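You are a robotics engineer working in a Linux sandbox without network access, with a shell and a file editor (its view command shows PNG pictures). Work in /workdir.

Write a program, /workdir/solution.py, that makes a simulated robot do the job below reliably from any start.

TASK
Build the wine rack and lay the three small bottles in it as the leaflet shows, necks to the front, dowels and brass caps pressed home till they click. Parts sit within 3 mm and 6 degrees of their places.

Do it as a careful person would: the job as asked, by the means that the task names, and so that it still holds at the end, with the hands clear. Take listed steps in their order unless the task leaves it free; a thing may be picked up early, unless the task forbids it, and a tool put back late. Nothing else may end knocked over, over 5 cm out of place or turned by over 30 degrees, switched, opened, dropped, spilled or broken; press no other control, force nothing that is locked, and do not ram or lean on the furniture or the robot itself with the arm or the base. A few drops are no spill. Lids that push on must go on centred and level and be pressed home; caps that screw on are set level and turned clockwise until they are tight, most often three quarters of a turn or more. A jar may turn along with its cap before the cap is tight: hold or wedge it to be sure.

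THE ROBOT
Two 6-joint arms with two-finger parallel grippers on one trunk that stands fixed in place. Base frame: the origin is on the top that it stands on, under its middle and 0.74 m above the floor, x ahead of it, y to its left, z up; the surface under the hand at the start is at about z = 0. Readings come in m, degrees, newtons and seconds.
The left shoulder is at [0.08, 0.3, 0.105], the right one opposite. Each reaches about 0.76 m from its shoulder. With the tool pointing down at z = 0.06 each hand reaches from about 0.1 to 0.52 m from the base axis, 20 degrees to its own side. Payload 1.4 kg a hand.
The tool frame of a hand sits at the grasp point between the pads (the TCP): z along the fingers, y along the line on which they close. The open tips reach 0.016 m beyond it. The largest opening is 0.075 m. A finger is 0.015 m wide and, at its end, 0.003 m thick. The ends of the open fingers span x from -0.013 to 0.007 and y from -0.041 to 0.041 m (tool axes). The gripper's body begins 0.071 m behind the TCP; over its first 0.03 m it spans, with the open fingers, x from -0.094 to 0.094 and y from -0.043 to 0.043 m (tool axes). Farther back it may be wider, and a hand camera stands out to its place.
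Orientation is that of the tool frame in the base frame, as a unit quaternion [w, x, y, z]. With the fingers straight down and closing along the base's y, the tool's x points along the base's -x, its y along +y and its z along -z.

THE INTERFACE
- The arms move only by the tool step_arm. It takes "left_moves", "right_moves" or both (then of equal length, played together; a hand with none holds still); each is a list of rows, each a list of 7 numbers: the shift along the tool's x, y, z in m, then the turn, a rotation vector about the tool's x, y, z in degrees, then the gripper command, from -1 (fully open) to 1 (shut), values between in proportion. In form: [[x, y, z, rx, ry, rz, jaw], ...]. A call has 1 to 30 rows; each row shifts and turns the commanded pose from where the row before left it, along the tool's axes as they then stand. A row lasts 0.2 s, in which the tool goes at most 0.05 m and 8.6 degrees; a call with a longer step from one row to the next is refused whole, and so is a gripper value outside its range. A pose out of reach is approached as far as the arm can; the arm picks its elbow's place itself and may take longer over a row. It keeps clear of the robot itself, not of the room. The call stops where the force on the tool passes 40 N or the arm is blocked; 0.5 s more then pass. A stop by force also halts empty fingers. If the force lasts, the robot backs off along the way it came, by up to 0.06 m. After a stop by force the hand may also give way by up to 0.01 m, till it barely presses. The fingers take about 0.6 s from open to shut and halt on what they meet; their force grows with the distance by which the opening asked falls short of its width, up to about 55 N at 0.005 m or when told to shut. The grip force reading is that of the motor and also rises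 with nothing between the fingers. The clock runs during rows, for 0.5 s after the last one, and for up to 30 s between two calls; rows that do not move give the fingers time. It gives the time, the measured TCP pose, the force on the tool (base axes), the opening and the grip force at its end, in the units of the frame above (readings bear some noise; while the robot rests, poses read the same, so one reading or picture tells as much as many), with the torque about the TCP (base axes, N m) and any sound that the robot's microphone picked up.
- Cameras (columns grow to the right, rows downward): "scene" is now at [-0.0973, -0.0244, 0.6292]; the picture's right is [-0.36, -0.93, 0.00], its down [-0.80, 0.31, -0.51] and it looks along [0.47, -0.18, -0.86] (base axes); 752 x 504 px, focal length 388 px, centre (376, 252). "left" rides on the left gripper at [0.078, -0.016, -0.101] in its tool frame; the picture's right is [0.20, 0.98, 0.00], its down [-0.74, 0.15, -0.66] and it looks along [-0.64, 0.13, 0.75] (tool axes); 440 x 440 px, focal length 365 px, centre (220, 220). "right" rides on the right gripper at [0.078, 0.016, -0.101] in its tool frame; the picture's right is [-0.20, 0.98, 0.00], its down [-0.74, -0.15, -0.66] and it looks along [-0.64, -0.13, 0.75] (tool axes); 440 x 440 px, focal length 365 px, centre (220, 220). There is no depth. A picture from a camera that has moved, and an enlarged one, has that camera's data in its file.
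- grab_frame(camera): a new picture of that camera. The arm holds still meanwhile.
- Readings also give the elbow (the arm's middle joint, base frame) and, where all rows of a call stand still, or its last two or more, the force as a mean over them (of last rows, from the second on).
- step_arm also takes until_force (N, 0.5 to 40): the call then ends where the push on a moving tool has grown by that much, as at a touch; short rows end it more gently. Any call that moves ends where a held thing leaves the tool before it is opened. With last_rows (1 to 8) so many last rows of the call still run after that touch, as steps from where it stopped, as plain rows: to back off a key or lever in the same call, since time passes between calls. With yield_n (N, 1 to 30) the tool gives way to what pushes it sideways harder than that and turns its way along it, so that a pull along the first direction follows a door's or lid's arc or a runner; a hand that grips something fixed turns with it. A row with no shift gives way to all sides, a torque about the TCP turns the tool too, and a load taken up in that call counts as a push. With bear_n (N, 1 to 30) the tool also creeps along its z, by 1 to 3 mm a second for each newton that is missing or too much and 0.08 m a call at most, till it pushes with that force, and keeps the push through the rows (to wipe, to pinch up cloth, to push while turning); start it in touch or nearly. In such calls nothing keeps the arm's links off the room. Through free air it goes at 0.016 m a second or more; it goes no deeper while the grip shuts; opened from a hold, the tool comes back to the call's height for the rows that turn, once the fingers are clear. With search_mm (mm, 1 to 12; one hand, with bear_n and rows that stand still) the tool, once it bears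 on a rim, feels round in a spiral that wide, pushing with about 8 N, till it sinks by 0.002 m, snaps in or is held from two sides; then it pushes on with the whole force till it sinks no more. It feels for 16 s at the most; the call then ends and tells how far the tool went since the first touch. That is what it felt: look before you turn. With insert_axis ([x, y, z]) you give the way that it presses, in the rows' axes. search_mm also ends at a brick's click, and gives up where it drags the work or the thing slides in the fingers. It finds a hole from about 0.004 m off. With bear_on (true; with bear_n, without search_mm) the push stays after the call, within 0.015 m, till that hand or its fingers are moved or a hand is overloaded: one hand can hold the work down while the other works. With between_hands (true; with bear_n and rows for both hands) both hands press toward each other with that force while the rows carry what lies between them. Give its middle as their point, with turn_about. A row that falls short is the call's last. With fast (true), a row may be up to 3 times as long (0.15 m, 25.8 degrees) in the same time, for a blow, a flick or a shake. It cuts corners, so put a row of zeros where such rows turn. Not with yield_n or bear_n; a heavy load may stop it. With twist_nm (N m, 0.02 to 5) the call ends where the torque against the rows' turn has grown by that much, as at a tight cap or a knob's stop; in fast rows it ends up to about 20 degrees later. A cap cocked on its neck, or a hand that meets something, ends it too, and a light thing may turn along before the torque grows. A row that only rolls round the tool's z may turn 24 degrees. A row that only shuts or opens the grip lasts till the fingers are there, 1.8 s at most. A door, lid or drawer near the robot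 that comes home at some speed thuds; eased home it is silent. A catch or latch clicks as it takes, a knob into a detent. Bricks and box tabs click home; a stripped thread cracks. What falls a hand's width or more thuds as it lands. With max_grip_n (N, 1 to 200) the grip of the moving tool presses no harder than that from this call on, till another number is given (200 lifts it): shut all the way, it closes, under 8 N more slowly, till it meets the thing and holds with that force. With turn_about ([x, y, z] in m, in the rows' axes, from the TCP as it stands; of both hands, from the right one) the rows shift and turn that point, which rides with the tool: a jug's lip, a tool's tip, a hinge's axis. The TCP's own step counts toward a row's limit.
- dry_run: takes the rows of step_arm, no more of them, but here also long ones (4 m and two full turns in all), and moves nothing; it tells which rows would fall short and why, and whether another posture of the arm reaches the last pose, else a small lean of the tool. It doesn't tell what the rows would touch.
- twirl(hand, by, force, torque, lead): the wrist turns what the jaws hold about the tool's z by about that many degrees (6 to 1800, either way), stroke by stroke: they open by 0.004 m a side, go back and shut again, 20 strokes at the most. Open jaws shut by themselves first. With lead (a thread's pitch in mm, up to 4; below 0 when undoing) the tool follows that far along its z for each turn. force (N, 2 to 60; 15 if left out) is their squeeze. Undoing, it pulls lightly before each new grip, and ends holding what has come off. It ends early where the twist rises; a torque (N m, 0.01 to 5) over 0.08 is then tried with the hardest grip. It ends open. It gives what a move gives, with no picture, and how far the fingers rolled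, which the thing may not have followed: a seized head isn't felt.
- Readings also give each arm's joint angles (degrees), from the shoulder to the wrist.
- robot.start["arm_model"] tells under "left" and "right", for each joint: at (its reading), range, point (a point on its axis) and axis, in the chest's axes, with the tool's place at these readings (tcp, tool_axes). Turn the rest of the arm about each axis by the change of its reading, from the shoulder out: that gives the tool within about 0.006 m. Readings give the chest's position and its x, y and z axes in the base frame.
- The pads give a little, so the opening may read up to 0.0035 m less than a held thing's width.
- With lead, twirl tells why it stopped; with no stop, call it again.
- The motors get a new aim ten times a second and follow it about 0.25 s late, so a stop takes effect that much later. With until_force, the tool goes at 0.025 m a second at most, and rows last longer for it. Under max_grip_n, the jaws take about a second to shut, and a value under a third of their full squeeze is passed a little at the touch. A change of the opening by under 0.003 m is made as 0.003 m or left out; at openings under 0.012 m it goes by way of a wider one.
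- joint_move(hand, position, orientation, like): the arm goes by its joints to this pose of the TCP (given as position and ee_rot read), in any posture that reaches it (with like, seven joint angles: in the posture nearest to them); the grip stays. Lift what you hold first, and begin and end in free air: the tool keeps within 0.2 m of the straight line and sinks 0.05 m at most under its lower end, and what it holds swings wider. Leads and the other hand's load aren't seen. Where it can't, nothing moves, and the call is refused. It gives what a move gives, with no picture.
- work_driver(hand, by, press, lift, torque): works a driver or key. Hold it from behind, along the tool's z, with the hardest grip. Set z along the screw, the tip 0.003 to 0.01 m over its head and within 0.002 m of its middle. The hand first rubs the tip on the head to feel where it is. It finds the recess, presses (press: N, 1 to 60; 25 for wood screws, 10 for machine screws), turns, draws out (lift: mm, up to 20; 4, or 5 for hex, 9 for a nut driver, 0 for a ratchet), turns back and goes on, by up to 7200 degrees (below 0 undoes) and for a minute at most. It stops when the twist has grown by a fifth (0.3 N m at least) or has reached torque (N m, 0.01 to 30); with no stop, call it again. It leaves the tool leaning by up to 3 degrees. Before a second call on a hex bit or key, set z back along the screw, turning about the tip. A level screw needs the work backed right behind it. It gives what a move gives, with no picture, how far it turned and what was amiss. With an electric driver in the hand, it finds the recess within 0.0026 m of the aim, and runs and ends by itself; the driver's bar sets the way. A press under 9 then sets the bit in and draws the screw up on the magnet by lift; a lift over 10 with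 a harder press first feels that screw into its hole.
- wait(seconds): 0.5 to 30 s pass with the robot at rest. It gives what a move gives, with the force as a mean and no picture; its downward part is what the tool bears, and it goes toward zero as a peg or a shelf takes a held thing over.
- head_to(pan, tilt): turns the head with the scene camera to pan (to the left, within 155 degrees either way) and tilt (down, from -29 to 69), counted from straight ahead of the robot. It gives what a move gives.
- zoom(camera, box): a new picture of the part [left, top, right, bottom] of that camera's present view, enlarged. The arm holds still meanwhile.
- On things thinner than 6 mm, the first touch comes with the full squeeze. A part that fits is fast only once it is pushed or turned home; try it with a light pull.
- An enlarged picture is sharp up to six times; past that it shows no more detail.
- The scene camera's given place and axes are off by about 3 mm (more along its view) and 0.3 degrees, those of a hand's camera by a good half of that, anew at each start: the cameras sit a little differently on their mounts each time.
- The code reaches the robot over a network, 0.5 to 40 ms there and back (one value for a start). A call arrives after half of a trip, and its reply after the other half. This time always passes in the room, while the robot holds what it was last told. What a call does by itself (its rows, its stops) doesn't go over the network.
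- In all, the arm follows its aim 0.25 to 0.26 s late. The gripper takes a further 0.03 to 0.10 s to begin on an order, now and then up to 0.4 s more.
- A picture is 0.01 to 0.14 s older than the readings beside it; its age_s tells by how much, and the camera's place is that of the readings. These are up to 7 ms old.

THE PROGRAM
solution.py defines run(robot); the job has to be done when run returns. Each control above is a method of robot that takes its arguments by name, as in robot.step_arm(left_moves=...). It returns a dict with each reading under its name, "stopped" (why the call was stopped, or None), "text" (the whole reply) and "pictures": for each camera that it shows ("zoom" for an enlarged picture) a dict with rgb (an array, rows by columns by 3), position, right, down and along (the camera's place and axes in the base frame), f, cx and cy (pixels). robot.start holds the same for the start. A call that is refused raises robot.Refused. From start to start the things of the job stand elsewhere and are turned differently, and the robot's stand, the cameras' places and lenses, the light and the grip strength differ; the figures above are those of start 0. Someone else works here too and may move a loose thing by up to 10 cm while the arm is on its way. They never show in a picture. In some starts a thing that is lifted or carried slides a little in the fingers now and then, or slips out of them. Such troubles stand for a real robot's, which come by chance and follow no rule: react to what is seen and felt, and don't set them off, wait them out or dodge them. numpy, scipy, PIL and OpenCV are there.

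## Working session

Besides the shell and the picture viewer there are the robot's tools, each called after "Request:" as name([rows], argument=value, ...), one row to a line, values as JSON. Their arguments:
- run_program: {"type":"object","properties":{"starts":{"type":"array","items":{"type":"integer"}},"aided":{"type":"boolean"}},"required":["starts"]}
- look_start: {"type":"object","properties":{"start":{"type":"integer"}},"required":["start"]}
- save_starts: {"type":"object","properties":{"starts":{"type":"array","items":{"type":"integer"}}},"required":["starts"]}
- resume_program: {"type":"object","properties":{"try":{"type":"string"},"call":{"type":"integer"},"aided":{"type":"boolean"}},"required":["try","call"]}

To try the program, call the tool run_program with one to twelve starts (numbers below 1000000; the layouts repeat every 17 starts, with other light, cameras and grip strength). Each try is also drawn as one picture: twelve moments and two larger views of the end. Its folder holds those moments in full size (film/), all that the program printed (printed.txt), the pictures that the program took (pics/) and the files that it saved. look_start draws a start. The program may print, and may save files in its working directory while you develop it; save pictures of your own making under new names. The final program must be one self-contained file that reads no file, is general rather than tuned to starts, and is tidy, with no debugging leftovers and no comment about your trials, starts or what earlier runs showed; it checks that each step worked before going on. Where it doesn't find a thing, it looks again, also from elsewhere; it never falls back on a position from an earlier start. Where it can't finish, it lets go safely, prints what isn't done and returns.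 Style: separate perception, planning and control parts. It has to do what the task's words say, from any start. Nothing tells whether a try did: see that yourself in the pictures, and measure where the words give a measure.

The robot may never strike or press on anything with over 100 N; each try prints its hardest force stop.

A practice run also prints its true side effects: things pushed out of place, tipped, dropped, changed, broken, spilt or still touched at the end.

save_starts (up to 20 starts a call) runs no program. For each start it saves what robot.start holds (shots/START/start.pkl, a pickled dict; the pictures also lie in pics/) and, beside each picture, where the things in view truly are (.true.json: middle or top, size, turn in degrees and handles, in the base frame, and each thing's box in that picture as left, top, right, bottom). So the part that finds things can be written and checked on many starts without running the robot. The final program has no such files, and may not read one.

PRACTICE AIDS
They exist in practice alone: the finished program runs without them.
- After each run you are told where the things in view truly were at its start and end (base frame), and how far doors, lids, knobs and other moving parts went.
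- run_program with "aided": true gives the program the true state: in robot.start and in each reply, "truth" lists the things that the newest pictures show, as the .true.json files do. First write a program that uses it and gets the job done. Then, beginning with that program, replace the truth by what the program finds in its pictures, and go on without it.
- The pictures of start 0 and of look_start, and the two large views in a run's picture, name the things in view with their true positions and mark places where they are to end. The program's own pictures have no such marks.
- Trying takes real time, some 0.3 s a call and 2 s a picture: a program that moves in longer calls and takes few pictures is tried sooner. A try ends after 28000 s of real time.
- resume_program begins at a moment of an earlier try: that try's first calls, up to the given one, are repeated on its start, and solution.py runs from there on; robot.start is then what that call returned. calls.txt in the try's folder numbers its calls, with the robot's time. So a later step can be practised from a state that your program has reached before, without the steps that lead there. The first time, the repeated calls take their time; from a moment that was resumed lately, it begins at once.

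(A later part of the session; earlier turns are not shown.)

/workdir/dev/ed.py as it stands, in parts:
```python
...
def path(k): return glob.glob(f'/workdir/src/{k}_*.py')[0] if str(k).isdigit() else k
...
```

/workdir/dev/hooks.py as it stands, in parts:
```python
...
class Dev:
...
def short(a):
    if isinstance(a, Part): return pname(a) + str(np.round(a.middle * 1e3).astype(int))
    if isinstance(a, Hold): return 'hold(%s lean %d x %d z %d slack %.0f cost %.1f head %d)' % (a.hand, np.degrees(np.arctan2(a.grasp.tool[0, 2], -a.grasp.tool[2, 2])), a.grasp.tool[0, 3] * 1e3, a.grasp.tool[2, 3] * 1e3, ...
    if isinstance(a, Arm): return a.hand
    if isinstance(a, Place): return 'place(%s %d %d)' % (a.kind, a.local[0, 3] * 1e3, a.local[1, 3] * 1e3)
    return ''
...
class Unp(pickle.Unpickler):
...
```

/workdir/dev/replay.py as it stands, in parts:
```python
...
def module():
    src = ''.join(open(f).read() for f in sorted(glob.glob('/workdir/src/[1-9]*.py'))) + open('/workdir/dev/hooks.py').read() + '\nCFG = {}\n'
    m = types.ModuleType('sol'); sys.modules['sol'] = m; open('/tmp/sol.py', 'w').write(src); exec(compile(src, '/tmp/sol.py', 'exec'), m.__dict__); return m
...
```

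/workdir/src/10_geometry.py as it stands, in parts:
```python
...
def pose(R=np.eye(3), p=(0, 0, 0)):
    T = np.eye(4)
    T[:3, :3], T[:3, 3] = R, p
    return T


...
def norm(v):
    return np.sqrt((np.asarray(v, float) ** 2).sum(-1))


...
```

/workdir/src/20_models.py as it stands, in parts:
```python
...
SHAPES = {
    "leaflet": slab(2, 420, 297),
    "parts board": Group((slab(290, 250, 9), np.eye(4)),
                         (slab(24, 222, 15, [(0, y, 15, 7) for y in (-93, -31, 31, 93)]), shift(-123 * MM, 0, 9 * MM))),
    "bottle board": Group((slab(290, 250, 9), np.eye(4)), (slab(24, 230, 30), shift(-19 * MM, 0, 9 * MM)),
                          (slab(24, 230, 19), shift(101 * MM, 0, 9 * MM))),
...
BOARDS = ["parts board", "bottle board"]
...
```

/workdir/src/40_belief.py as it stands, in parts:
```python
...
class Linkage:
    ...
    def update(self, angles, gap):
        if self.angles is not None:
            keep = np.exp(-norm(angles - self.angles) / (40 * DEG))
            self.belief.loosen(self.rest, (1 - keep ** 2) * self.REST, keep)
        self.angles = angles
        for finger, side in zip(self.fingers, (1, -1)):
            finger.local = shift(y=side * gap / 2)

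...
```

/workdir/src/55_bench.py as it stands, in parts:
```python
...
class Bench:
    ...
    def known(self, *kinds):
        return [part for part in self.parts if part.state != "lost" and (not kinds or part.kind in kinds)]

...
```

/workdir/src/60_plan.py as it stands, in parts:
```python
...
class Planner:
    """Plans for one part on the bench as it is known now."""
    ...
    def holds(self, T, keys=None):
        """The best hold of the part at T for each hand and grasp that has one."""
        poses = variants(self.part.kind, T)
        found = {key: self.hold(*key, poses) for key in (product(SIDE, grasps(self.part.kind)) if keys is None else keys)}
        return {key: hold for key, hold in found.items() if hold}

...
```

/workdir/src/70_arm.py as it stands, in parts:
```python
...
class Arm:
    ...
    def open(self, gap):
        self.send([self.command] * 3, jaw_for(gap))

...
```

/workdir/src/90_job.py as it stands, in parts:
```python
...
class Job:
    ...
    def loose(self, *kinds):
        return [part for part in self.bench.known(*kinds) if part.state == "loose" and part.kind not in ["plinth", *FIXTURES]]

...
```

View /workdir/pics/m.png

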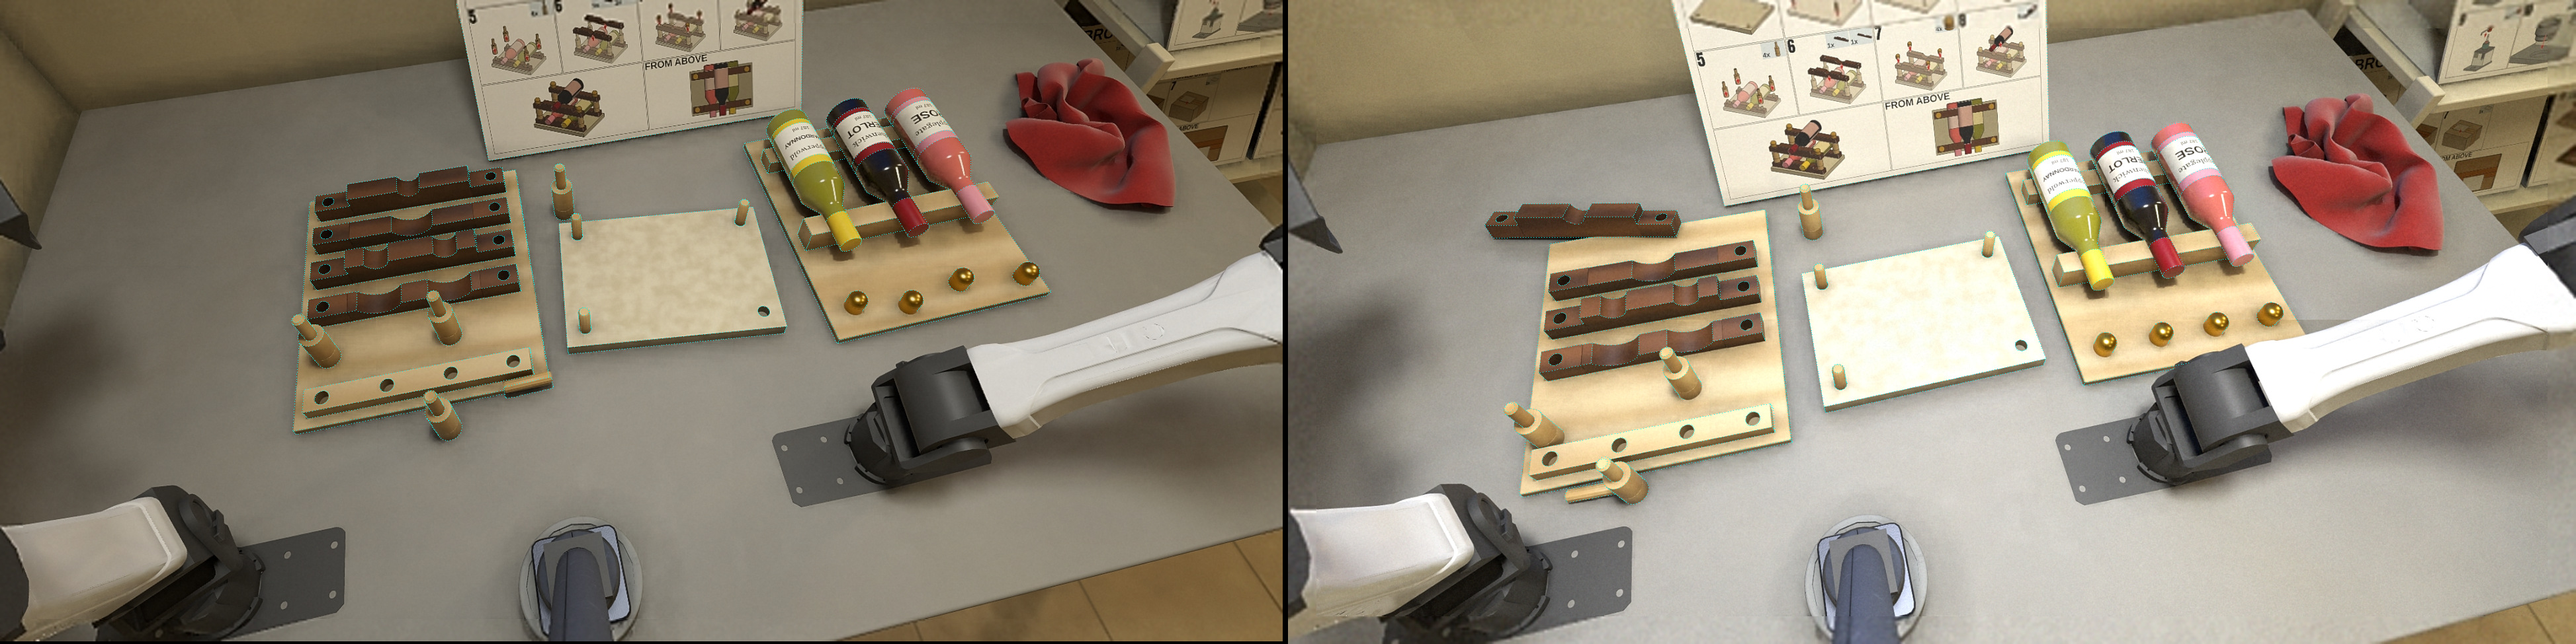

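```bash
cd /workdir/dev; cat > st.py <<'EOF'
"""st.load('019_start112', 135) -> module, job"""
import glob, numpy as np
from replay import module
def load(run, n=None, m=None):
    m = m or module()
    f = f'/workdir/runs/{run}/state{n:03d}.pkl' if n else sorted(glob.glob(f'/workdir/runs/{run}/state*.pkl'))[-1]
    job = m.Unp(open(f, 'rb')).load()['job']; m.Dev.job = job
    job.tried = {p: [] for p in job.bench.parts}
    for p in job.bench.parts: p.shape = m.SHAPES[p.kind]
    return m, job
EOF
cat > /tmp/a.py <<'EOF'
import sys; sys.path.insert(0,'/workdir/dev')
from st import *
for run in ('019_start112','019_start107'):
    m, job = load(run); globals().update({k:v for k,v in m.__dict__.items() if k not in ('load','run')})
    b = job.bench
    d = job.loose('dowel')[0]
    print(run, d.middle*1e3, d.pose[:3,2], 'board', b.known(*BOARDS)[0].pose[:3,3]*1e3)
    for o in job.loose():
        if norm(o.middle-d.middle)<.1 and o is not d: print('  near', short(o))
    P = Planner(b, d)
    H = P.holds(d.pose)
    print('  holds', [short(h) for h in H.values()])
    for o in job.loose():
        if norm(o.middle-d.middle)<.1 and o is not d:
            print('  without', short(o), [short(h) for h in Planner(b,d,[o]).holds(d.pose).values()], 'its holds', len(Planner(b,o).holds(o.pose)))
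EOF
python /tmp/a.py; cat /workdir/src/20_models.py
```

```text
019_start112 [186.8  15.3   8.7] [-0.  1.  0.] board [334.7 118.   -0.4]
  near post1[165  97  41]
  holds []
  without post1[165  97  41] [] its holds 30
019_start107 [134.8 233.2   5.6] [0. 1. 0.] board [289.4 173.3  -0.2]
  near post2[192 274  50]
  near post3[129 198  41]
  holds []
  without post2[192 274  50] [] its holds 13
  without post3[129 198  41] [] its holds 15
# ======================================================================================
# Models: the kit, the leaflet's plan and the robot's build
# ======================================================================================

def slab(length, width, height, holes=()):
    x = length / 2
    return Bar([(-x, 0), (x, 0), (x, height), (-x, height)], width, [(-x, x, height)], holes)


def rail(height, notches, depth, radius):
    top = [(110, 20)] + ([(70, 20), (70, height)] if height > 20 else [])
    half = np.arccos(1 - depth / radius)
    boxes, edge = [(-110, 110, min(20, height - depth))], 70 if height > 20 else 110
    for x in notches:
        top += [(x + radius * np.sin(a), height - depth + radius * (1 - np.cos(a))) for a in np.linspace(half, -half, 9)]
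        boxes.append((x + radius * np.sin(half), edge, height))
        edge = x - radius * np.sin(half)
    boxes.append((-70 if height > 20 else -110, edge, height))
    top += ([(-70, height), (-70, 20)] if height > 20 else []) + [(-110, 20)]
    return Bar([(-110, 0), (110, 0)] + top, 24, boxes, [(-95, 0, 20, 6.5), (95, 0, 20, 6.5)])


CORNERS = [(x, y) for y in (60, -60) for x in (-95, 95)]
DOME = [(10.3 * np.cos(a) ** 0.93, 14.5 + 7.5 * np.sin(a) ** 0.93, 0) for a in np.linspace(0, np.pi / 2, 7)[:-1]]
BOTTLE = Turned([(0, 0, 0), (23.5, 0, 0.3), (26, 3, 0), (26, 19, 0.6), (26, 26, 0.6), (26, 78.5, 0.6), (26, 89.5, 0.6),
                 (26, 114, 0), (12, 140, 0), (12, 152.5, 1), (12, 190, 0.6), (0, 190, 0)],
                [(26, 2, 114), (19, 113, 127), (12, 126, 190)])
SHAPES = {
    "leaflet": slab(2, 420, 297),
    "parts board": Group((slab(290, 250, 9), np.eye(4)),
                         (slab(24, 222, 15, [(0, y, 15, 7) for y in (-93, -31, 31, 93)]), shift(-123 * MM, 0, 9 * MM))),
    "bottle board": Group((slab(290, 250, 9), np.eye(4)), (slab(24, 230, 30), shift(-19 * MM, 0, 9 * MM)),
                          (slab(24, 230, 19), shift(101 * MM, 0, 9 * MM))),
    "plinth": slab(230, 160, 16, [(x, y, 16, 6.3) for x, y in CORNERS]),
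    "low back rail": rail(20, [37, -37], 13, 27),
    "low neck rail": rail(32, [37, -37], 11, 13),
    "top back rail": rail(20, [0], 13, 27),
    "top neck rail": rail(32, [0], 11, 13),
    "dowel": Turned([(0, 0, 0), (4.4, 0, 0.5), (5.9, 1.5, 0), (5.9, 46.5, 0), (4.4, 48, 0.5), (0, 48, 0)], [(5.9, 1, 47)]),
    "post": Turned([(0, 0, 0), (12, 0, 1), (12, 49.7, 0.7), (6, 49.7, 0.4), (6, 81.1, 0.2), (4.1, 83, 0.4), (0, 83, 0)],
                   [(12, 0, 49.7), (6, 49, 82)]),
    "cap": Turned([(0, 0, 0), (10.3, 0, 1), *DOME, (0, 22, 0)], [(10.3, 0, 15), (7, 14, 20)]),
    "rose": BOTTLE, "chardonnay": BOTTLE, "merlot": BOTTLE,
}
BOARDS = ["parts board", "bottle board"]
RAILS = ["low back rail", "low neck rail", "top back rail", "top neck rail"]
BOTTLES = ["rose", "chardonnay", "merlot"]
FIXTURES = ["leaflet"] + BOARDS
KIT = FIXTURES + ["plinth"] + BOTTLES + RAILS + 4 * ["cap"] + 4 * ["post"] + 4 * ["dowel"]


class Place:
    """A part's place in the plinth's frame, whose y points to the back, and the places of the pegs that it goes over."""

    def __init__(self, kind, x, y, z, pegs=()):
        self.kind, self.pegs, self.part, self.mends = kind, pegs, None, 0
        self.local = shift(x * MM, y * MM, z * MM) @ turn(EX, np.pi / 2 * (kind in BOTTLES))
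        self.clicks = kind in ("dowel", "cap")
        self.mouths = np.array([(-95, 0, 0), (95, 0, 0)] if kind in RAILS else [(0, 0, 0)]) * MM
        self.ends = self.mouths if kind in RAILS else np.outer((0, SHAPES[kind].length), EZ)

    def error(self, T):
        """How far the ends of a part at T in the plinth's frame are aside of their places, and how far above them."""
        orders = (1, -1) if self.kind in ["dowel", *RAILS] else (1,)
        off = min((apply(T, self.ends[::order]) - apply(self.local, self.ends) for order in orders), key=lambda off: norm(off).sum())
        return norm(off[:, :2]).max(), off[:, 2].max()


def leaflet():
    """The steps of the leaflet, each a list of places."""
    dowels = [Place("dowel", x, y, 4) for x, y in CORNERS]
    posts = [Place("post", x, y, 36, [dowel]) for (x, y), dowel in zip(CORNERS, dowels)]
    return [dowels,
            [Place("low back rail", 0, 60, 16, dowels[:2]), Place("low neck rail", 0, -60, 16, dowels[2:])],
            [Place("rose", -37, 95, 49), Place("chardonnay", 37, 95, 49)],
            posts,
            [Place("top back rail", 0, 60, 86, posts[:2]), Place("top neck rail", 0, -60, 86, posts[2:])],
            [Place("cap", x, y, 106, [post]) for (x, y), post in zip(CORNERS, posts)],
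            [Place("merlot", 0, 95, 119)]]


# The boards' seats for parts
SLOTS = {"dowel": ("parts board", [shift(-123 * MM, y * MM, 11 * MM) for y in (-93, -31, 31, 93)]),
         **{kind: ("bottle board", [shift(135 * MM, y * MM, 43 * MM) @ turn(EY, -np.pi / 2) for y in (-80, 0, 80)]) for kind in BOTTLES}}

# What things can rest on: x from, x to, half the width and the height, in mm
TOPS = {"parts board": [(-145, 145, 125, 9)], "bottle board": [(-145, 145, 125, 9), (-31, 150, 115, 17)], "plinth": [(-115, 115, 80, 16)]}

# Colours against the table's (log brightness, red over green, green over blue), their spreads, and where they show (mm)
WOOD = (-0.15, 0.16, 0.33), (0.6, 0.11, 0.18)
CAPSULE = [(0, 0, z) for z in (162, 171, 180)]
LOOKS = {
    "leaflet": ((0.3, 0.01, 0.06), (0.3, 0.08, 0.13), [(0, y, z) for y in (-185, -40, 40, 185) for z in (20, 50)]),
    "parts board": (*WOOD, [(x, y, 9) for x in (-140, -95, -50) for y in (-115, -60, 0, 60, 115)]),
    "bottle board": (*WOOD, [(x, y, 9) for x in (-140, -95, -50) for y in (-115, -60, 0, 60, 115)]),
    "plinth": ((0.33, 0.01, 0.06), (0.22, 0.08, 0.13), [(x, y, 16) for x in (-105, 0, 105) for y in (-45, 0, 45)]),
    **{kind: ((-0.9, 0.3, 0.2), (0.65, 0.15, 0.22), [(x, 0, 9) for x in (-102, -65, 0, 65, 102)]) for kind in RAILS},
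    "rose": ((0, 0.37, -0.13), (0.5, 0.15, 0.15), CAPSULE),
    "chardonnay": ((-0.14, 0.12, 1.0), (0.5, 0.12, 0.35), CAPSULE),
    "merlot": ((-0.85, 1.05, -0.13), (0.7, 0.35, 0.25), CAPSULE),
    "cap": ((-0.7, 0.25, 1.0), (0.9, 0.22, 0.45), [(0, 0, z) for z in (2, 7, 12)]),
    "post": (*WOOD, [(0, 0, z) for z in (8, 25, 45, 75)]),
    "dowel": (*WOOD, [(0, 0, z) for z in (8, 24, 40)]),
}
BOTTLE_WEIGHT = 3.0
DRAG, DRAG_RADIUS = 8.0, 0.125
WORK_AREA = np.array([(0.05, -0.66), (0.56, 0.40)])

SIDE = {"left": 1.0, "right": -1.0}
JOINT_LOW = np.array([-148, -88, 2, -88, 2, -118]) * DEG
JOINT_HIGH = np.array([173, 118, 175, 88, 178, 118]) * DEG
FINGER_SECTIONS = [(15.7, -5.85, 6.05, 0.1, 2.8), (-11.4, -29.4, 6.3, 0.8, 7.45), (-40, -51.4, 6.4, 2.7, 19.2),
                   (-48, -68, 6.5, 3, 25), (-56, -97, 6.5, 3, 26)]
FINGERS = {1: Loft(FINGER_SECTIONS, 2), -1: Loft([(z, a, b, -d, -c) for z, a, b, c, d in FINGER_SECTIONS], 2)}
PALM = Shape(np.array([[(-97, -42, -85), (7, 42, -54)], [(-72, -28, -140), (-16, 28, -85)]]) * MM)
HAND_CAMERA = Shape(np.array([[(68, -27, -124), (98, 27, -92)], [(-16, -20, -124), (80, 20, -110)]]) * MM)
FULL_GAP = 75 * MM

# Joint angles in which an arm waits, and the right one's way from there out of the scene camera's sight
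PARKED = {"left": np.array([-25, -20, 100, 70, 90, 0]) * DEG, "right": np.array([-30, -10, 90, 65, 90, 0]) * DEG}
ASIDE = list(np.array([[-95, 0, 80, 60, 90, 0], [-95, 50, 30, 70, 90, 0]]) * DEG)


def forward(hand, q):
    """The tool's pose at joint angles q, with a point on each joint's axis and the axes."""
    s = SIDE[hand]
    points = np.array([(60, 300, 64), (80, 300, 105), (80, 300, 369), (325, 300, 429), (325, 300, 355), (325, 300, 319.7)])
    points = points * [MM, s * MM, MM]
    axes = np.array([-s * EZ, EY, EY, EY, s * EX, s * EZ])
    T = np.eye(4)
    for j, angle in enumerate(q - np.array([0, 0, 90, 90, 90, 0]) * DEG):
        R = rot(axes[j], angle)
        T = T @ pose(R, points[j] - R @ points[j])
        points[j], axes[j] = apply(T, points[j]), T[:3, :3] @ axes[j]
    return T @ pose(np.diag([-1.0, 1, -1]), (0.281, 0.3 * s, 0.1887)), points, axes


def inverse(hand, T):
    """The joint angles that put the tool at T, or None beyond the arm's length."""
    s = SIDE[hand]
    wrist = T[:3, 3] - 0.1663 * T[:3, 2] - 0.044 * T[:3, 0] - (0.06, 0.3 * s, 0.105)
    azimuth = bearing(wrist)
    R = rot(EZ, -azimuth) @ T[:3, :3]
    roll, pitch = np.arcsin(np.clip(R[1, 2], -1, 1)), np.arctan2(-R[0, 2], -R[2, 2])
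    spin = bearing(-(rot(EY, pitch) @ rot(EX, roll)).T @ R[:, 0])
    r, h = np.hypot(wrist[0], wrist[1]) - 0.02 + 0.074 * np.sin(pitch), wrist[2] + 0.074 * np.cos(pitch)
    upper, fore = 0.264, np.hypot(0.245, 0.06)
    c = (r * r + h * h - upper ** 2 - fore ** 2) / (2 * upper * fore)
    if abs(c) > 1:
        return None
    bend = np.arccos(c)
    shoulder = np.arctan2(r, h) - np.arctan2(fore * np.sin(bend), upper + fore * np.cos(bend))
    elbow = bend + np.arctan2(0.06, 0.245)
    return np.array([-s * azimuth, shoulder, elbow, pitch + np.pi - shoulder - elbow, np.pi / 2 + s * roll, s * spin])


def joint_room(q):
    return -np.inf if q is None else min((q - JOINT_LOW).min(), (JOINT_HIGH - q).min())


def weight_torques(hand, q):
    T, points, axes = forward(hand, q)
    centres = np.array([points[0], points[1:3].mean(0), points[2:4].mean(0), points[4], points[5], apply(T, (-0.035, 0, -0.095))])
    weights = 9.81 * np.array([0, 1.2, 1.0, 0.45, 0.35, 0.6])
    return np.array([np.cross(weights[j:] @ (centres[j:] - points[j]), -EZ) @ axes[j] for j in range(6)])


def tool_turn(heading, lean):
    """The fingers point down and lean forward along the heading; the jaws close level."""
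    return pose(rot(EZ, heading) @ rot(EY, -lean) @ np.diag([-1.0, 1, -1]))
```

```bash
cd /workdir; cat src/50_search.py src/55_bench.py
```

```text
# ======================================================================================
# Perception: searching a picture for the kit's parts
# ======================================================================================

def stances(kind):
    """The ways in which a part may rest, as groups of poses over a spot of the ground."""
    shape = SHAPES[kind]
    step = 6 * MM / shape.reach
    if kind in FIXTURES:
        return [[turn(EZ, yaw) @ turn(EY, 30 * DEG * (kind == "leaflet")) for yaw in np.arange(-20 * DEG, 20 * DEG, step)]]
    if not isinstance(shape, Turned):
        return [[turn(EZ, yaw) for yaw in np.arange(0, np.pi, step)]]
    lying = [shift(z=shape.radius * np.cos(rise)) @ turn(EZ, yaw) @ turn(EY, np.pi / 2 - rise)
             for rise in ([0, 16 * DEG] if kind == "post" else [0])
             for yaw in np.arange(0, np.pi if kind == "dowel" else 2 * np.pi, min(step, 30 * DEG))]
    return [[np.eye(4)], lying]


class Search:
    """Scores poses of parts by the colours and the edges of one picture that known things leave unexplained."""
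    BURNT = np.log(14 + 238)

    def __init__(self, view, camera, ground, leniency):
        self.view = view.scaled(min(view.f, 720 * camera[2, 3] / abs(camera[2, 2])))
        self.back, self.ground, self.leniency, self.known = inv(camera), ground, leniency, np.zeros((0, 4))
        self.edges = np.array([cv2.dilate(m, np.ones((3, 3), np.uint8)) for m in self.view.edge_maps(0.8)])
        self.edges[:, [0, -1]] = self.edges[:, :, [0, -1]] = 0.3
        self.open = np.pad(np.ones(self.view.size[::-1] - 2, np.float32), 1, constant_values=0.3)
        self.tone = cv2.blur(self.view.tone, (3, 3))
        uv = self.view.pixels(apply(self.back, self.spots(12 * MM)))
        tones = sample(self.tone, uv[self.view.inside(uv)])
        colours, warmth = np.c_[tones.mean(1), -np.diff(tones)], tones[:, 0] - tones[:, 2]
        self.table = np.median(colours[(warmth <= np.median(warmth)) & (colours[:, 0] > np.median(colours[:, 0]) - 0.6)], 0)

    def spots(self, step):
        xy = np.stack(np.meshgrid(*(np.arange(a, b, step) for a, b in WORK_AREA.T)), -1).reshape(-1, 2)
        return np.c_[xy, self.ground(xy)]

    def block(self, shape, T):
        """Marks what a large thing covers as telling nothing by its colour."""
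        P = apply(self.back @ T, list(product(*zip(shape.low, shape.high))) if shape is not BOTTLE else shape.skin)
        if P[:, 2].min() > 0.02:
            cv2.fillConvexPoly(self.open, cv2.convexHull(np.round(self.view.pixels(P)).astype(np.int32)), 0.3)

    def likeness(self, kind, tone):
        """How well colours suit a kind of part; a channel that is burnt out may have been brighter."""
        light, red, yellow = np.float32(self.table + LOOKS[kind][0])
        r, g, b = np.moveaxis(tone, -1, 0)
        b = np.where(b > self.BURNT, np.maximum(b, light - (red + 2 * yellow) / 3), b)
        g = np.where(g > self.BURNT, np.maximum(g, b + yellow), g)
        r = np.where(r > self.BURNT, np.maximum(r, g + red), r)
        offs = (r + g + b) / 3 - light, r - g - red, g - b - yellow
        return np.exp(-0.5 * sum(np.square(np.square(off / (width * self.leniency))) for off, width in zip(offs, LOOKS[kind][1])))

    def tint(self, kind, T):
        """How well the picture's colours suit a part at T."""
        uv = self.view.pixels(apply(self.back @ T, np.array(LOOKS[kind][2]) * MM))
        return self.likeness(kind, sample(self.tone, uv)).mean()

    def explain(self, shape, T, covers):
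        """Takes the edges of a known thing out."""
        M = self.back @ T
        X, D, _ = visible_edges(self.view, shape, M, [(s, self.back @ S, grow) for s, S, grow in covers], 1.5)
        uv, normal = project_edges(self.view, M, X, D)
        self.known = np.r_[self.known, np.c_[uv, normal]]
        step = max(shape.reach / 75 * self.view.f / M[2, 3], 1.5)
        for centre, (nx, ny), k in zip(uv, normal, direction_bins(normal)):
            ends = np.round(centre + step / 2 * np.array([(ny, -nx), (-ny, nx)])).astype(int).tolist()
            for near in (k - 1, k, (k + 1) % 8):
                cv2.line(self.edges[near], *ends, 0.25, 3)

    def merit(self, view, shape, T, covers):
        """How well a sharp view of the same picture shows a thing at T; edges of known things count for little."""
        M = self.back @ T
        X, D, W = visible_edges(view, shape, M, [(s, self.back @ S, grow) for s, S, grow in covers], 3)
        if not len(X):
            return 0.0
        offset, clear = match_edges(view, *project_edges(view, M, X, D), 3)
        uv, normal = project_edges(self.view, M, X, D)
        near = self.known[((self.known[:, :2] > uv.min(0) - 3) & (self.known[:, :2] < uv.max(0) + 3)).all(1)]
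        apart = uv[:, None] - near[:, :2]
        old = ((norm(apart) < 2.5) & (abs((apart * near[:, 2:]).sum(-1)) < 1.2) & (abs(normal @ near[:, 2:].T) > 0.93)).any(1)
        return np.average(clear * np.exp(-0.5 * (offset / 1.4) ** 2), weights=W * (1 - 0.85 * old)) - 0.15 * np.average(old, weights=W)

    def lookup(self, maps, layers, P, offsets):
        """The maps' values at the points P (camera frame) for each of their offsets."""
        (width, height), P = self.view.size, P.astype(np.float32)
        scale = np.float32(self.view.f) / (P[:, 2] + offsets[:, 2:])
        u, v = (np.clip((P[:, k] + offsets[:, k:k + 1]) * scale + np.float32(self.view.c[k] + 0.5), 0, size - 1).astype(np.int32)
                for k, size in enumerate((width, height)))
        return maps.take((layers * height + v) * width + u)

    def propose(self, kind, group):
        """Yields the likeliest poses of a part, the best first."""
        shape, marks = SHAPES[kind], np.array(LOOKS[kind][2]) * MM
        likeness = np.minimum(self.likeness(kind, self.tone), self.open)
        if shape.reach < 50 * MM:
            likeness *= cv2.dilate(self.edges.max(0), np.ones((15, 15), np.uint8)) > 0.45
        spots, found = self.spots((3.5 if shape.reach > 50 * MM else 2.5) * MM), []
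        cells = np.floor(spots[:, :2] / 0.16) @ (1, 100)
        for cell in np.unique(cells):
            here = spots[cells == cell]
            offsets = ((here - here.mean(0)) @ self.back[:3, :3].T).astype(np.float32)
            for stance in group:
                M = self.back @ shift(*here.mean(0)) @ stance
                tint = self.lookup(likeness, 0, apply(M, marks), offsets).mean(1)
                keep = np.flatnonzero(tint > 0.5)
                if M[2, 3] < 0.05 or not len(keep):
                    continue
                X, D, W = shape.outline(inv(M)[:3, 3], shape.reach / 7)
                bins = direction_bins(project_edges(self.view, M, X, D)[1]).astype(np.int32)
                score = self.lookup(self.edges, bins, apply(M, X), offsets[keep]) @ (W / W.sum()) * tint[keep] ** 0.3
                for _ in range(3):
                    best = score.argmax()
                    found.append((score[best], shift(*here[keep[best]]) @ stance))
                    score[norm(here[keep] - here[keep[best]]) < 15 * MM] = 0
        chosen, ends = [], [shape.middle, (shape.high + shape.middle) / 2 * (EZ if isinstance(shape, Turned) else EX)]
        for score, T in sorted(found, key=lambda entry: -entry[0]):
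            if score > 0.3 and all(norm(apply(T, ends) - others).max() > 12 * MM for others in chosen):
                chosen.append(apply(T, ends))
                yield T


# ======================================================================================
# Perception: what is known of the bench
# ======================================================================================

SEEN, GONE = 0.38, 0.22
SEARCH_ORDER = [(BOARDS, 0.4), (["plinth"], 0.5), (["leaflet"], 0.45), (BOTTLES, 0.45), (RAILS, 0.6),
                (["cap"], 0.55), (["post"], 0.55), (["dowel"], 0.48)]


class Bench:
    """The kit's parts, the arms and the cameras, kept up to date from pictures."""

    def __init__(self):
        self.belief = Belief()
        self.linkages = {hand: Linkage(self.belief, hand) for hand in SIDE}
        self.cameras = {hand: Frame(self.belief, self.linkages[hand], np.eye(4), spread([1.2, 1.2, 2], 0.15)) for hand in SIDE}
        self.cameras["scene"] = Frame(self.belief, None, np.eye(4), spread([3, 3, 5], 0.3))
        self.parts = [Part(self.belief, kind, SHAPES[kind]) for kind in KIT]
        self.plinth, self.steps = self.parts[KIT.index("plinth")], leaflet()
        self.plinth.local = turn(EZ, -135 * DEG)
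        self.refuted, self.stale = [], False

    def known(self, *kinds):
        return [part for part in self.parts if part.state != "lost" and (not kinds or part.kind in kinds)]

    def lost(self, *kinds):
        return [part for part in self.parts if part.state == "lost" and (not kinds or part.kind in kinds)]

    def free_places(self):
        """The empty places of the first step that has any."""
        return next((free for step in self.steps if (free := [place for place in step if not place.part])), [])

    def fill(self, place, part):
        """Notes a part as being in its place, whereby those of the steps before are built in."""
        place.part, part.state = part, "fitted"
        for step in takewhile(lambda step: place not in step, self.steps):
            for earlier in step:
                earlier.part.state = "built in"

    def vacate(self, part):
        part.state, part.clicked = "loose", False
        for place in chain(*self.steps):
            if place.part is part:
                place.part = None

    def lose(self, part):
        self.vacate(part)
        part.attach(None, part.pose, np.zeros((6, 6)))
        part.state = "lost"

    def refute(self, part):
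        """Notes that a close look did not find a part where it was thought to be."""
        self.stale = True
        if part.state == "loose" and part.kind not in ["plinth", *FIXTURES]:
            self.refuted.append((part.kind, part.middle))
            self.lose(part)

    def touch(self, part, point, support, height):
        """Takes in that a point of one part rests on another at this height in its frame."""
        (A, JA), (B, JB) = part.linear(self.belief.mean), support.linear(self.belief.mean)
        spot = apply(A, point)
        self.belief.observe(np.r_[EZ, np.cross(spot, EZ)] @ (JA - JB), height - apply(inv(B), spot)[2], 0.5 * MM)

    def ground(self, xy, without=None):
        """The height of what lies under these places."""
        height = np.zeros(len(xy))
        for part in self.known(*TOPS):
            x, y, _ = apply(inv(part.pose), np.c_[xy[:, :2], height]).T / MM
            for x0, x1, half, top in TOPS[part.kind] if part is not without else ():
                height[(x > x0) & (x < x1) & (abs(y) < half) & (height < top * MM)] = top * MM
        return height

    def set_down(self, part, T, eye=None, shifts=3.0, yaw=3.0):
        """Lets a part come to rest near T: it sinks or rises on the ray from the eye, or else straight."""
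        way = EZ if eye is None else (eye - T[:3, 3]) / (eye[2] - T[2, 3])
        for _ in range(2):
            skin = apply(T, part.shape.skin)
            ground = np.zeros(len(skin)) if part.kind in TOPS else self.ground(skin)
            T = shift(*way * np.percentile(ground - skin[:, 2], 99)) @ T
        upright = T[2, 2] > 0.995
        sure = np.ptp(ground) == 0 and upright or part.kind == "cap" and upright
        lying = isinstance(part.shape, Turned) and T[2, 2] < 0.85
        flat = lying and np.ptp(ground) == 0 and abs(T[2, 2]) < 0.05
        tilt, rise = (0.05, 0.15) if sure else (1.5, 0.7) if flat or part.kind in BOTTLES else (8, 3) if lying else (2.5, 2.5)
        part.attach(None, T, spread([shifts, shifts, rise], [tilt, tilt, 2.5 * yaw if lying else yaw]), shift(*apply(T, part.shape.middle)))

    def covers(self, camera, without=()):
        """What may hide things from a camera, as shapes, poses and margins."""
        pieces = [(part.shape, part.pose, 0.0) for part in self.known() if part not in without]
        for hand, linkage in self.linkages.items():
            if hand == camera:
                pieces += [(PALM, linkage.pose, 3 * MM)]
                pieces += [(finger.shape, finger.pose, 1.2 * MM) for finger in linkage.fingers if finger not in without]
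            else:
                pieces += [(shape, T, 8 * MM) for shape, T in linkage.body(linkage.angles)]
        return pieces

    def match(self, view, camera, parts, slide=(), without=()):
        return align(self.belief, view, self.cameras[camera], parts, self.covers(camera, [*parts, *without]), slide)

    def accept(self, match):
        self.belief.mean, self.belief.cov = match.mean, match.cov

    def around(self, view, camera, part):
        return view.crop(view.pixels(apply(inv(self.cameras[camera].pose) @ part.pose, part.shape.skin)), 45)

    def shown(self, view, camera, part):
        """The share of a part's outline that the picture would show."""
        back = inv(self.cameras[camera].pose)
        covers = [(shape, back @ T, grow) for shape, T, grow in self.covers(camera, [part])]
        M = back @ part.pose
        P = apply(M, part.shape.outline(inv(M)[:3, 3], part.shape.reach / 8)[0])
        return np.mean(view.inside(view.pixels(P)) & (P[:, 2] > 0.02) & uncovered(P, covers))

    def look(self, view, camera, slide=None):
        """Takes in a picture; tells for each part that it shows well enough how well its edges were met.

        The parts in slide (by default all that are not held) may lie far off, all by the same amount.
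        """
        slide = [part for part in self.parts if part.state != "held"] if slide is None else slide
        back, parts = inv(self.cameras[camera].pose), []
        for part in self.known():
            P = apply(back @ part.pose, part.shape.skin)
            if (view.inside(view.pixels(P)) & (P[:, 2] > 0.02)).sum() > 3:
                parts.append(part)
                part.doubt(spread([0.12, 0.12, 0.03], 0.03))
        if camera in SIDE:
            parts += self.linkages[camera].fingers
            self.belief.loosen(self.linkages[camera].rest, spread(0.12, 0.04))
        support, astray = {}, []
        for last in (False, False, True):
            if parts:
                match = self.match(view, camera, parts, slide, astray)
                support.update({part: match.support[part] for part in parts if match.seen[part] > 10})
                self.stale |= any(match.support[part] < GONE and match.seen[part] > 25 and part.state == "loose" for part in parts)
                poor = [part for part in parts if support.get(part, 1) < SEEN and part.kind != "finger"]
                if not poor or last:
                    self.accept(match)
                    break
                astray += poor
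                parts = [part for part in parts if part not in astray]
        return support

    def follow(self, view, hand, part):
        """Takes in a picture of a held part, which has either stayed as it was in the fingers or slid."""
        mean, cov, tool = self.belief.mean.copy(), self.belief.cov.copy(), self.linkages[hand].pose
        skin = apply(part.offset, part.shape.skin)
        for shifts, swing in ((1.5, 2.5), (6, 12)):
            part.doubt(spread([shifts / 2, 0.1, shifts], [0.2, swing, 0.2]), tool)
            match = self.match(view, hand, [part], [part])
            if match.support[part] > 0.55:
                break
        moved = apply(part.local @ twist(match.mean[part.block]), part.shape.skin) - skin
        near = norm(skin) < 50 * MM
        if norm(np.cross(moved, unit(skin - self.cameras[hand].local[:3, 3])))[near].max() < 1.3 * MM:
            self.belief.mean, self.belief.cov = mean, cov
        elif match.support[part] > SEEN:
            self.accept(match)
        return self.look(view, hand)

    def overlaps(self, part):
        skin = apply(part.pose, 0.7 * part.shape.skin + 0.3 * part.shape.middle)
        others = [other for other in self.known() if other is not part and (other.kind in BOARDS) == (part.kind in BOARDS)]
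        return any(np.mean(other.shape.distance(apply(inv(other.pose), skin)) < -1.5 * MM) > 0.08 for other in others)

    def put(self, view, camera, part, T, board=None):
        """Supposes a lost part at T, free or in a board's seat; tells whether it could be seen there."""
        if board:
            part.attach(board, T, spread([1, 1, 3], 2) if board is self.plinth else spread([1, 1, 0.4], 1))
        else:
            self.set_down(part, T, self.cameras[camera].pose[:3, 3])
        return self.shown(view, camera, part) > 0.25 and not self.overlaps(part)

    def test(self, search, view, camera, part, T, board=None):
        """How well a lost part fits the picture near T, and the match."""
        for _ in range(2):
            if not self.put(view, camera, part, T, board):
                return 0.0, None
            close = self.around(view, camera, part)
            match = self.match(close, camera, [part])
            T = part.linear(match.mean)[0]
            if board or match.support[part] < 0.35:
                break
        if part.shape.reach > 50 * MM or board:
            return match.support[part], match
        seen = self.cameras[camera].pose @ inv(self.cameras[camera].linear(match.mean)[0]) @ T
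        return search.merit(close, part.shape, seen, self.covers(camera, [part])), match

    def trials(self, search, view, camera, kind):
        """Poses that are worth testing for a lost part, each with the board whose seat it is."""
        part, (board_kind, seats) = self.lost(kind)[0], SLOTS.get(kind, ("", []))
        seats = [(board.pose @ T, board) for board in self.known(board_kind) for T in seats]
        seats += [(above(plinth.pose @ place.local, height), plinth) for plinth in self.known("plinth")
                  for place in self.free_places() if place.kind == kind for height in (0, 8 * MM)]
        found = [seat for seat in seats if search.tint(kind, seat[0]) > 0.5]
        for group in stances(kind):
            free = ((T, None) for T in islice(search.propose(kind, group), 30) if self.put(view, camera, part, T))
            found += islice(free, len(self.lost(kind)) + 3)
        return found

    def search(self, view, camera, leniency=1.0):
        """Looks for the lost parts all over a picture, the large ones first."""
        def merit(kind, T, board):
            part = self.lost(kind)[0]
            fit, match = self.test(search, view, camera, part, T, board)
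            return fit - 0.15 * sum(other == kind and norm(spot - part.middle) < 12 * MM for other, spot in self.refuted), match

        search, explained = Search(view, self.cameras[camera].pose, self.ground, leniency), []
        for kinds, least in SEARCH_ORDER:
            if not self.lost(*kinds):
                continue
            search.back = inv(self.cameras[camera].pose)
            for part in self.known():
                if part not in explained:
                    explained.append(part)
                    search.explain(part.shape, part.pose, self.covers(camera, [part]))
                    if part.kind in ["leaflet", *BOTTLES]:
                        search.block(part.shape, part.pose)
            trials = [(kind, *trial) for kind in kinds if self.lost(kind) for trial in self.trials(search, view, camera, kind)]
            merits = [merit(kind, T, board)[0] + 0.1 * bool(board) + 0.05 * T[2, 2] for kind, T, board in trials]
            for index in np.argsort(merits)[::-1]:
                kind = trials[index][0]
                if merits[index] > 0.7 * least and self.lost(kind):
                    fit, match = merit(*trials[index])
                    if fit > least:
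                        self.accept(match)
                        self.lost(kind)[0].state = "loose"

    def review(self, view, camera):
        """Drops the parts that a picture does not show where they were, and searches it for all that are lost."""
        for _ in range(2):
            support, facing = self.look(view, camera), self.plinth.pose[:, 0]
            adrift = self.plinth.state == "lost" or support.get(self.plinth, 1) < SEEN
            for part in self.known():
                least = {"loose": SEEN, "fitted": GONE}.get(part.state, 0)
                if support.get(part, 1) < least and not (adrift and part.parent is self.plinth):
                    self.lose(part)
            for leniency in (1.0, 1.6):
                if self.lost():
                    self.search(view, camera, leniency)
            if facing @ self.plinth.pose[:, 0] < 0:
                self.plinth.reframe(self.plinth.pose @ turn(EZ, np.pi))
            if not adrift or all(part.parent is not self.plinth for part in self.parts):
                break
        self.stale = False
```

```bash
cd /workdir; cat src/40_belief.py
```

```text
# ======================================================================================
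# Perception: one Kalman filter over the cameras' mounts, the arms' errors and the parts' places
# ======================================================================================

def spread(shifts, turns):
    """A covariance of a twist from deviations in mm and degrees."""
    return np.diag(np.r_[np.broadcast_to(shifts, 3) * MM, np.broadcast_to(turns, 3) * DEG] ** 2)


class Belief:
    """A Gaussian over all unknowns, which their owners hold as blocks."""

    def __init__(self):
        self.mean, self.cov = np.zeros(0), np.zeros((0, 0))

    def add(self, cov, mean=0.0):
        block = slice(len(self.mean), len(self.mean) + len(cov))
        self.mean, self.cov = np.r_[self.mean, np.broadcast_to(mean, len(cov))], np.pad(self.cov, (0, len(cov)))
        self.cov[block, block] = cov
        return block

    def reset(self, block, cov):
        self.mean[block] = self.cov[block] = self.cov[:, block] = 0
        self.cov[block, block] = cov

    def loosen(self, block, cov, keep=1.0):
        """Adds uncertainty to a block, of whose old value only the share keep lasts."""
        self.mean[block] *= keep
        self.cov[block] *= keep
        self.cov[:, block] *= keep
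        self.cov[block, block] += cov

    def observe(self, gradient, error, noise):
        """Takes in one measured number that is off by this error from what the mean gives."""
        reach = self.cov @ gradient
        gain = reach / (gradient @ reach + noise ** 2)
        self.mean, self.cov = self.mean + gain * error, self.cov - np.outer(gain, reach)


class Frame:
    """A pose that hangs on a parent frame (or the room), uncertain by a twist in its own axes."""

    def __init__(self, belief, parent, local, cov):
        self.belief, self.parent, self.local = belief, parent, local
        self.block = None if cov is None else belief.add(cov)

    def linear(self, x):
        """The pose for the unknowns x, and its twist in the room for a change of each of them."""
        T, J = self.parent.linear(x) if self.parent else (np.eye(4), np.zeros((6, len(x))))
        T = T @ self.local
        if self.block:
            T = T @ twist(x[self.block])
            J[:, self.block] += adjoint(T)
        return T, J

    @property
    def pose(self):
        return self.linear(self.belief.mean)[0]

    @property
    def offset(self):
        """The pose in the parent's frame."""
        return self.local @ twist(self.belief.mean[self.block]) if self.block else self.local

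    def attach(self, parent, T, cov, axes=None):
        """Hangs the frame on a parent at the room pose T; cov is that of a twist of the frame axes (default: level at T)."""
        A = adjoint(inv(T) @ (shift(*T[:3, 3]) if axes is None else axes))
        self.parent, self.local = parent, inv(parent.pose) @ T if parent else T
        self.belief.reset(self.block, A @ cov @ A.T)

    def doubt(self, cov, axes=None):
        """Adds the uncertainty of a twist of the frame axes (default: level at its own place)."""
        T = self.pose
        A = adjoint(inv(T) @ (shift(*T[:3, 3]) if axes is None else axes))
        self.belief.loosen(self.block, A @ cov @ A.T)

    def reframe(self, T):
        """Calls another room pose the frame's own, for a thing that looks the same there."""
        change, cov = inv(self.pose) @ T, self.belief.cov
        self.local, self.belief.mean[self.block] = self.offset @ change, 0
        cov[self.block] = adjoint(inv(change)) @ cov[self.block]
        cov[:, self.block] = cov[:, self.block] @ adjoint(inv(change)).T


class Part(Frame):
    """A frame with a shape; its state is lost, loose, held, fitted or built in."""

    def __init__(self, belief, kind, shape, parent=None, cov=np.zeros((6, 6))):
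        super().__init__(belief, parent, np.eye(4), cov)
        self.kind, self.shape, self.state, self.clicked = kind, shape, "lost", False

    @property
    def middle(self):
        return apply(self.pose, self.shape.middle)

    @property
    def upright(self):
        return self.pose[2, 2] > 0.85


class Linkage:
    """Where an arm's tool truly is at given angles: joint offsets, sag, a shifted base and a rest that varies with posture."""
    REST = spread(0.5, 0.15)

    def __init__(self, belief, hand):
        self.belief, self.hand, self.angles = belief, hand, None
        self.offsets = belief.add(np.eye(6) * (1.5 * DEG) ** 2)
        self.sag = belief.add(np.diag(np.array([0, 0.04, 0.06, 0.25, 0.4, 0]) * DEG) ** 2, np.array([0, 0.04, 0.07, 0.45, 1.0, 0]) * DEG)
        self.base, self.rest = belief.add(spread(5, 0.7)), belief.add(self.REST)
        self.fingers = [Part(belief, "finger", FINGERS[side], self, cov=None) for side in (1, -1)]

    def linear(self, x, angles=None):
        angles = self.angles if angles is None else angles
        torques, B = weight_torques(self.hand, angles), twist(x[self.base])
        T, points, axes = forward(self.hand, angles + x[self.offsets] + x[self.sag] * torques)
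        T = B @ T @ twist(x[self.rest])
        J = np.zeros((6, len(x)))
        J[:, self.offsets] = adjoint(B) @ np.c_[np.cross(points, axes), axes].T
        J[:, self.sag] = J[:, self.offsets] * torques
        J[:, self.base], J[:, self.rest] = adjoint(B), adjoint(T)
        return T, J

    @property
    def pose(self):
        return self.at(self.angles)

    def at(self, angles):
        return self.linear(self.belief.mean, angles)[0]

    def solve(self, T, rounds=2):
        """The angles at which the tool truly is at T, or None."""
        x = self.belief.mean
        bent = inverse(self.hand, inv(twist(x[self.base])) @ T @ inv(twist(x[self.rest])))
        if bent is None:
            return None
        angles = bent - x[self.offsets]
        for _ in range(rounds):
            angles = bent - x[self.offsets] - x[self.sag] * weight_torques(self.hand, angles)
        return angles

    def update(self, angles, gap):
        if self.angles is not None:
            keep = np.exp(-norm(angles - self.angles) / (40 * DEG))
            self.belief.loosen(self.rest, (1 - keep ** 2) * self.REST, keep)
        self.angles = angles
        for finger, side in zip(self.fingers, (1, -1)):
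            finger.local = shift(y=side * gap / 2)

    def body(self, angles):
        """The arm as shapes with their poses."""
        T, points = self.at(angles), forward(self.hand, angles)[1]
        pieces = [(finger.shape, T @ finger.local) for finger in self.fingers] + [(PALM, T), (HAND_CAMERA, T)]
        joints = [points[0] * (1, 1, 0), *points[1:4], points[5]]
        for a, b in zip(joints, joints[1:]):
            axis = unit(b - a)
            along = pose(rot(unit(np.cross(EZ, axis)), np.arccos(axis[2])), a)
            pieces.append((Shape(cylinders=[(0.036, -0.035, norm(b - a) + 0.035)]), along))
        return pieces


class Match:
    """The outcome of laying parts on a picture: a new mean and covariance, and how well each part's edges were met."""

    def __init__(self, mean, cov, support, seen):
        self.mean, self.cov, self.support, self.seen = mean, cov, support, seen


STRETCH = 0.7 * MM * 24 * MM


def align(belief, view, camera, parts, covers, slide=()):
    """An iterated Kalman step that lays the parts' edges on the picture's; covers are (shape, room pose, margin).

    Light makes things look a little larger or smaller than they are, so each part may swell and stretch as a whole.
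    """
    def relate(x):
        C, Jc = camera.linear(x)
        back = inv(C)
        frames = [part.linear(x) for part in parts]
        return back, [back @ T for T, _ in frames], np.concatenate([adjoint(back) @ (J - Jc) for _, J in frames])

    def outlines(back, poses):
        fixed = [(shape, back @ T, grow) for shape, T, grow in covers]
        moving = [(part.shape, M, 1.2 * MM if part.kind == "finger" else 0.0) for part, M in zip(parts, poses)]
        return [visible_edges(view, part.shape, M, fixed + moving[:i] + moving[i + 1:])
                for i, (part, M) in enumerate(zip(parts, poses))]

    x, count = belief.mean.copy(), len(parts)
    back, poses, J = relate(x)
    edges = outlines(back, poses)
    blocks = [slice(6 * i, 6 * i + 6) for i in range(count)]
    S, spans = J @ belief.cov @ J.T, np.full(count, 2.5)
    for i, (M, (X, D, _)) in enumerate(zip(poses, edges)):
        if len(X):
            G = edge_gradients(view, apply(M, X), project_edges(view, M, X, D)[1])
            spans[i] += 2.5 * np.sqrt(np.percentile(((G @ S[blocks[i], blocks[i]]) * G).sum(1), 80))
    final = False
    for turn_number in range(12):
        flat = [project_edges(view, M, X, D) for M, (X, D, _) in zip(poses, edges)]
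        wide = [i for i in range(count) if turn_number == 0 and parts[i] in slide and spans[i] > 12 and len(edges[i][0])]
        if wide:
            uv, normal, W = (np.concatenate([(*flat[i], edges[i][2])[k] for i in wide]) for k in range(3))
            slid = ((best_slide(view, uv, normal, W, min(spans[wide].max(), 110)) - uv) * normal).sum(1)
            slid = dict(zip(wide, np.split(slid, np.cumsum([len(edges[i][0]) for i in wide])[:-1])))
        spans = np.minimum(spans, 36)
        rows = {}
        for i, (M, (X, _, W), (uv, normal)) in enumerate(zip(poses, edges, flat)):
            if len(X) and (i in wide or not wide):
                P = apply(M, X)
                offset, clear = (slid[i], np.ones(len(X))) if i in wide else match_edges(view, uv, normal, spans[i])
                noise = np.hypot(0.5, 0.12 * MM * view.f / np.median(P[:, 2]))
                G = edge_gradients(view, P, normal)
                shape = parts[i].shape
                growth = np.array([0.7 * noise * np.median(P[:, 2]) / view.f * shape.outward(X),
                                   STRETCH / shape.reach ** 2 * (X - shape.middle)])
                rows[i] = G, offset, W * clear, noise, (G[:, :3] * (growth @ M[:3, :3].T)).sum(-1)
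        S, moved, step = J @ belief.cov @ J.T, J @ (x - belief.mean), np.zeros(6 * count)
        for tight in (0.6, 0.4, 0.25, 0.25):
            A, b = np.zeros((6 * count, 6 * count)), np.zeros(6 * count)
            for i, (G, offset, W, noise, swell) in rows.items():
                width = max(tight * spans[i], 1.5 * noise)
                w = W / (1 + len(W) / 40) / max(noise, 0.1 * spans[i]) ** 2
                if i not in wide:
                    w = w / (1 + ((offset - G @ step[blocks[i]]) / width) ** 2) ** 2
                weighted = G.T * w - (G.T * w) @ swell.T @ np.linalg.solve(np.eye(2) + (swell * w) @ swell.T, swell * w)
                A[blocks[i], blocks[i]], b[blocks[i]] = weighted @ G, weighted @ offset
            gain = np.linalg.inv(np.eye(6 * count) + A @ S)
            pull = gain @ (b + A @ moved)
            step = S @ pull - moved
        reach = belief.cov @ J.T
        x = belief.mean + reach @ pull
        if final:
            break
        final = spans.max() <= 4
        back, poses, J = relate(x)
        if wide or final or turn_number == 2:
            edges = outlines(back, poses)
        spans = np.maximum(np.minimum(spans * 0.65, 20 if wide else 36), 2.5)
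    support, seen = dict.fromkeys(parts, 0.0), dict.fromkeys(parts, 0.0)
    for i, (G, offset, W, noise, swell) in rows.items():
        seen[parts[i]] = edges[i][2].sum()
        support[parts[i]] = W @ np.exp(-0.5 * ((offset - G @ step[blocks[i]]) / (2.5 * noise)) ** 2) / seen[parts[i]]
    cov = belief.cov - reach @ gain @ A @ reach.T
    return Match(x, (cov + cov.T) / 2, support, seen)
```

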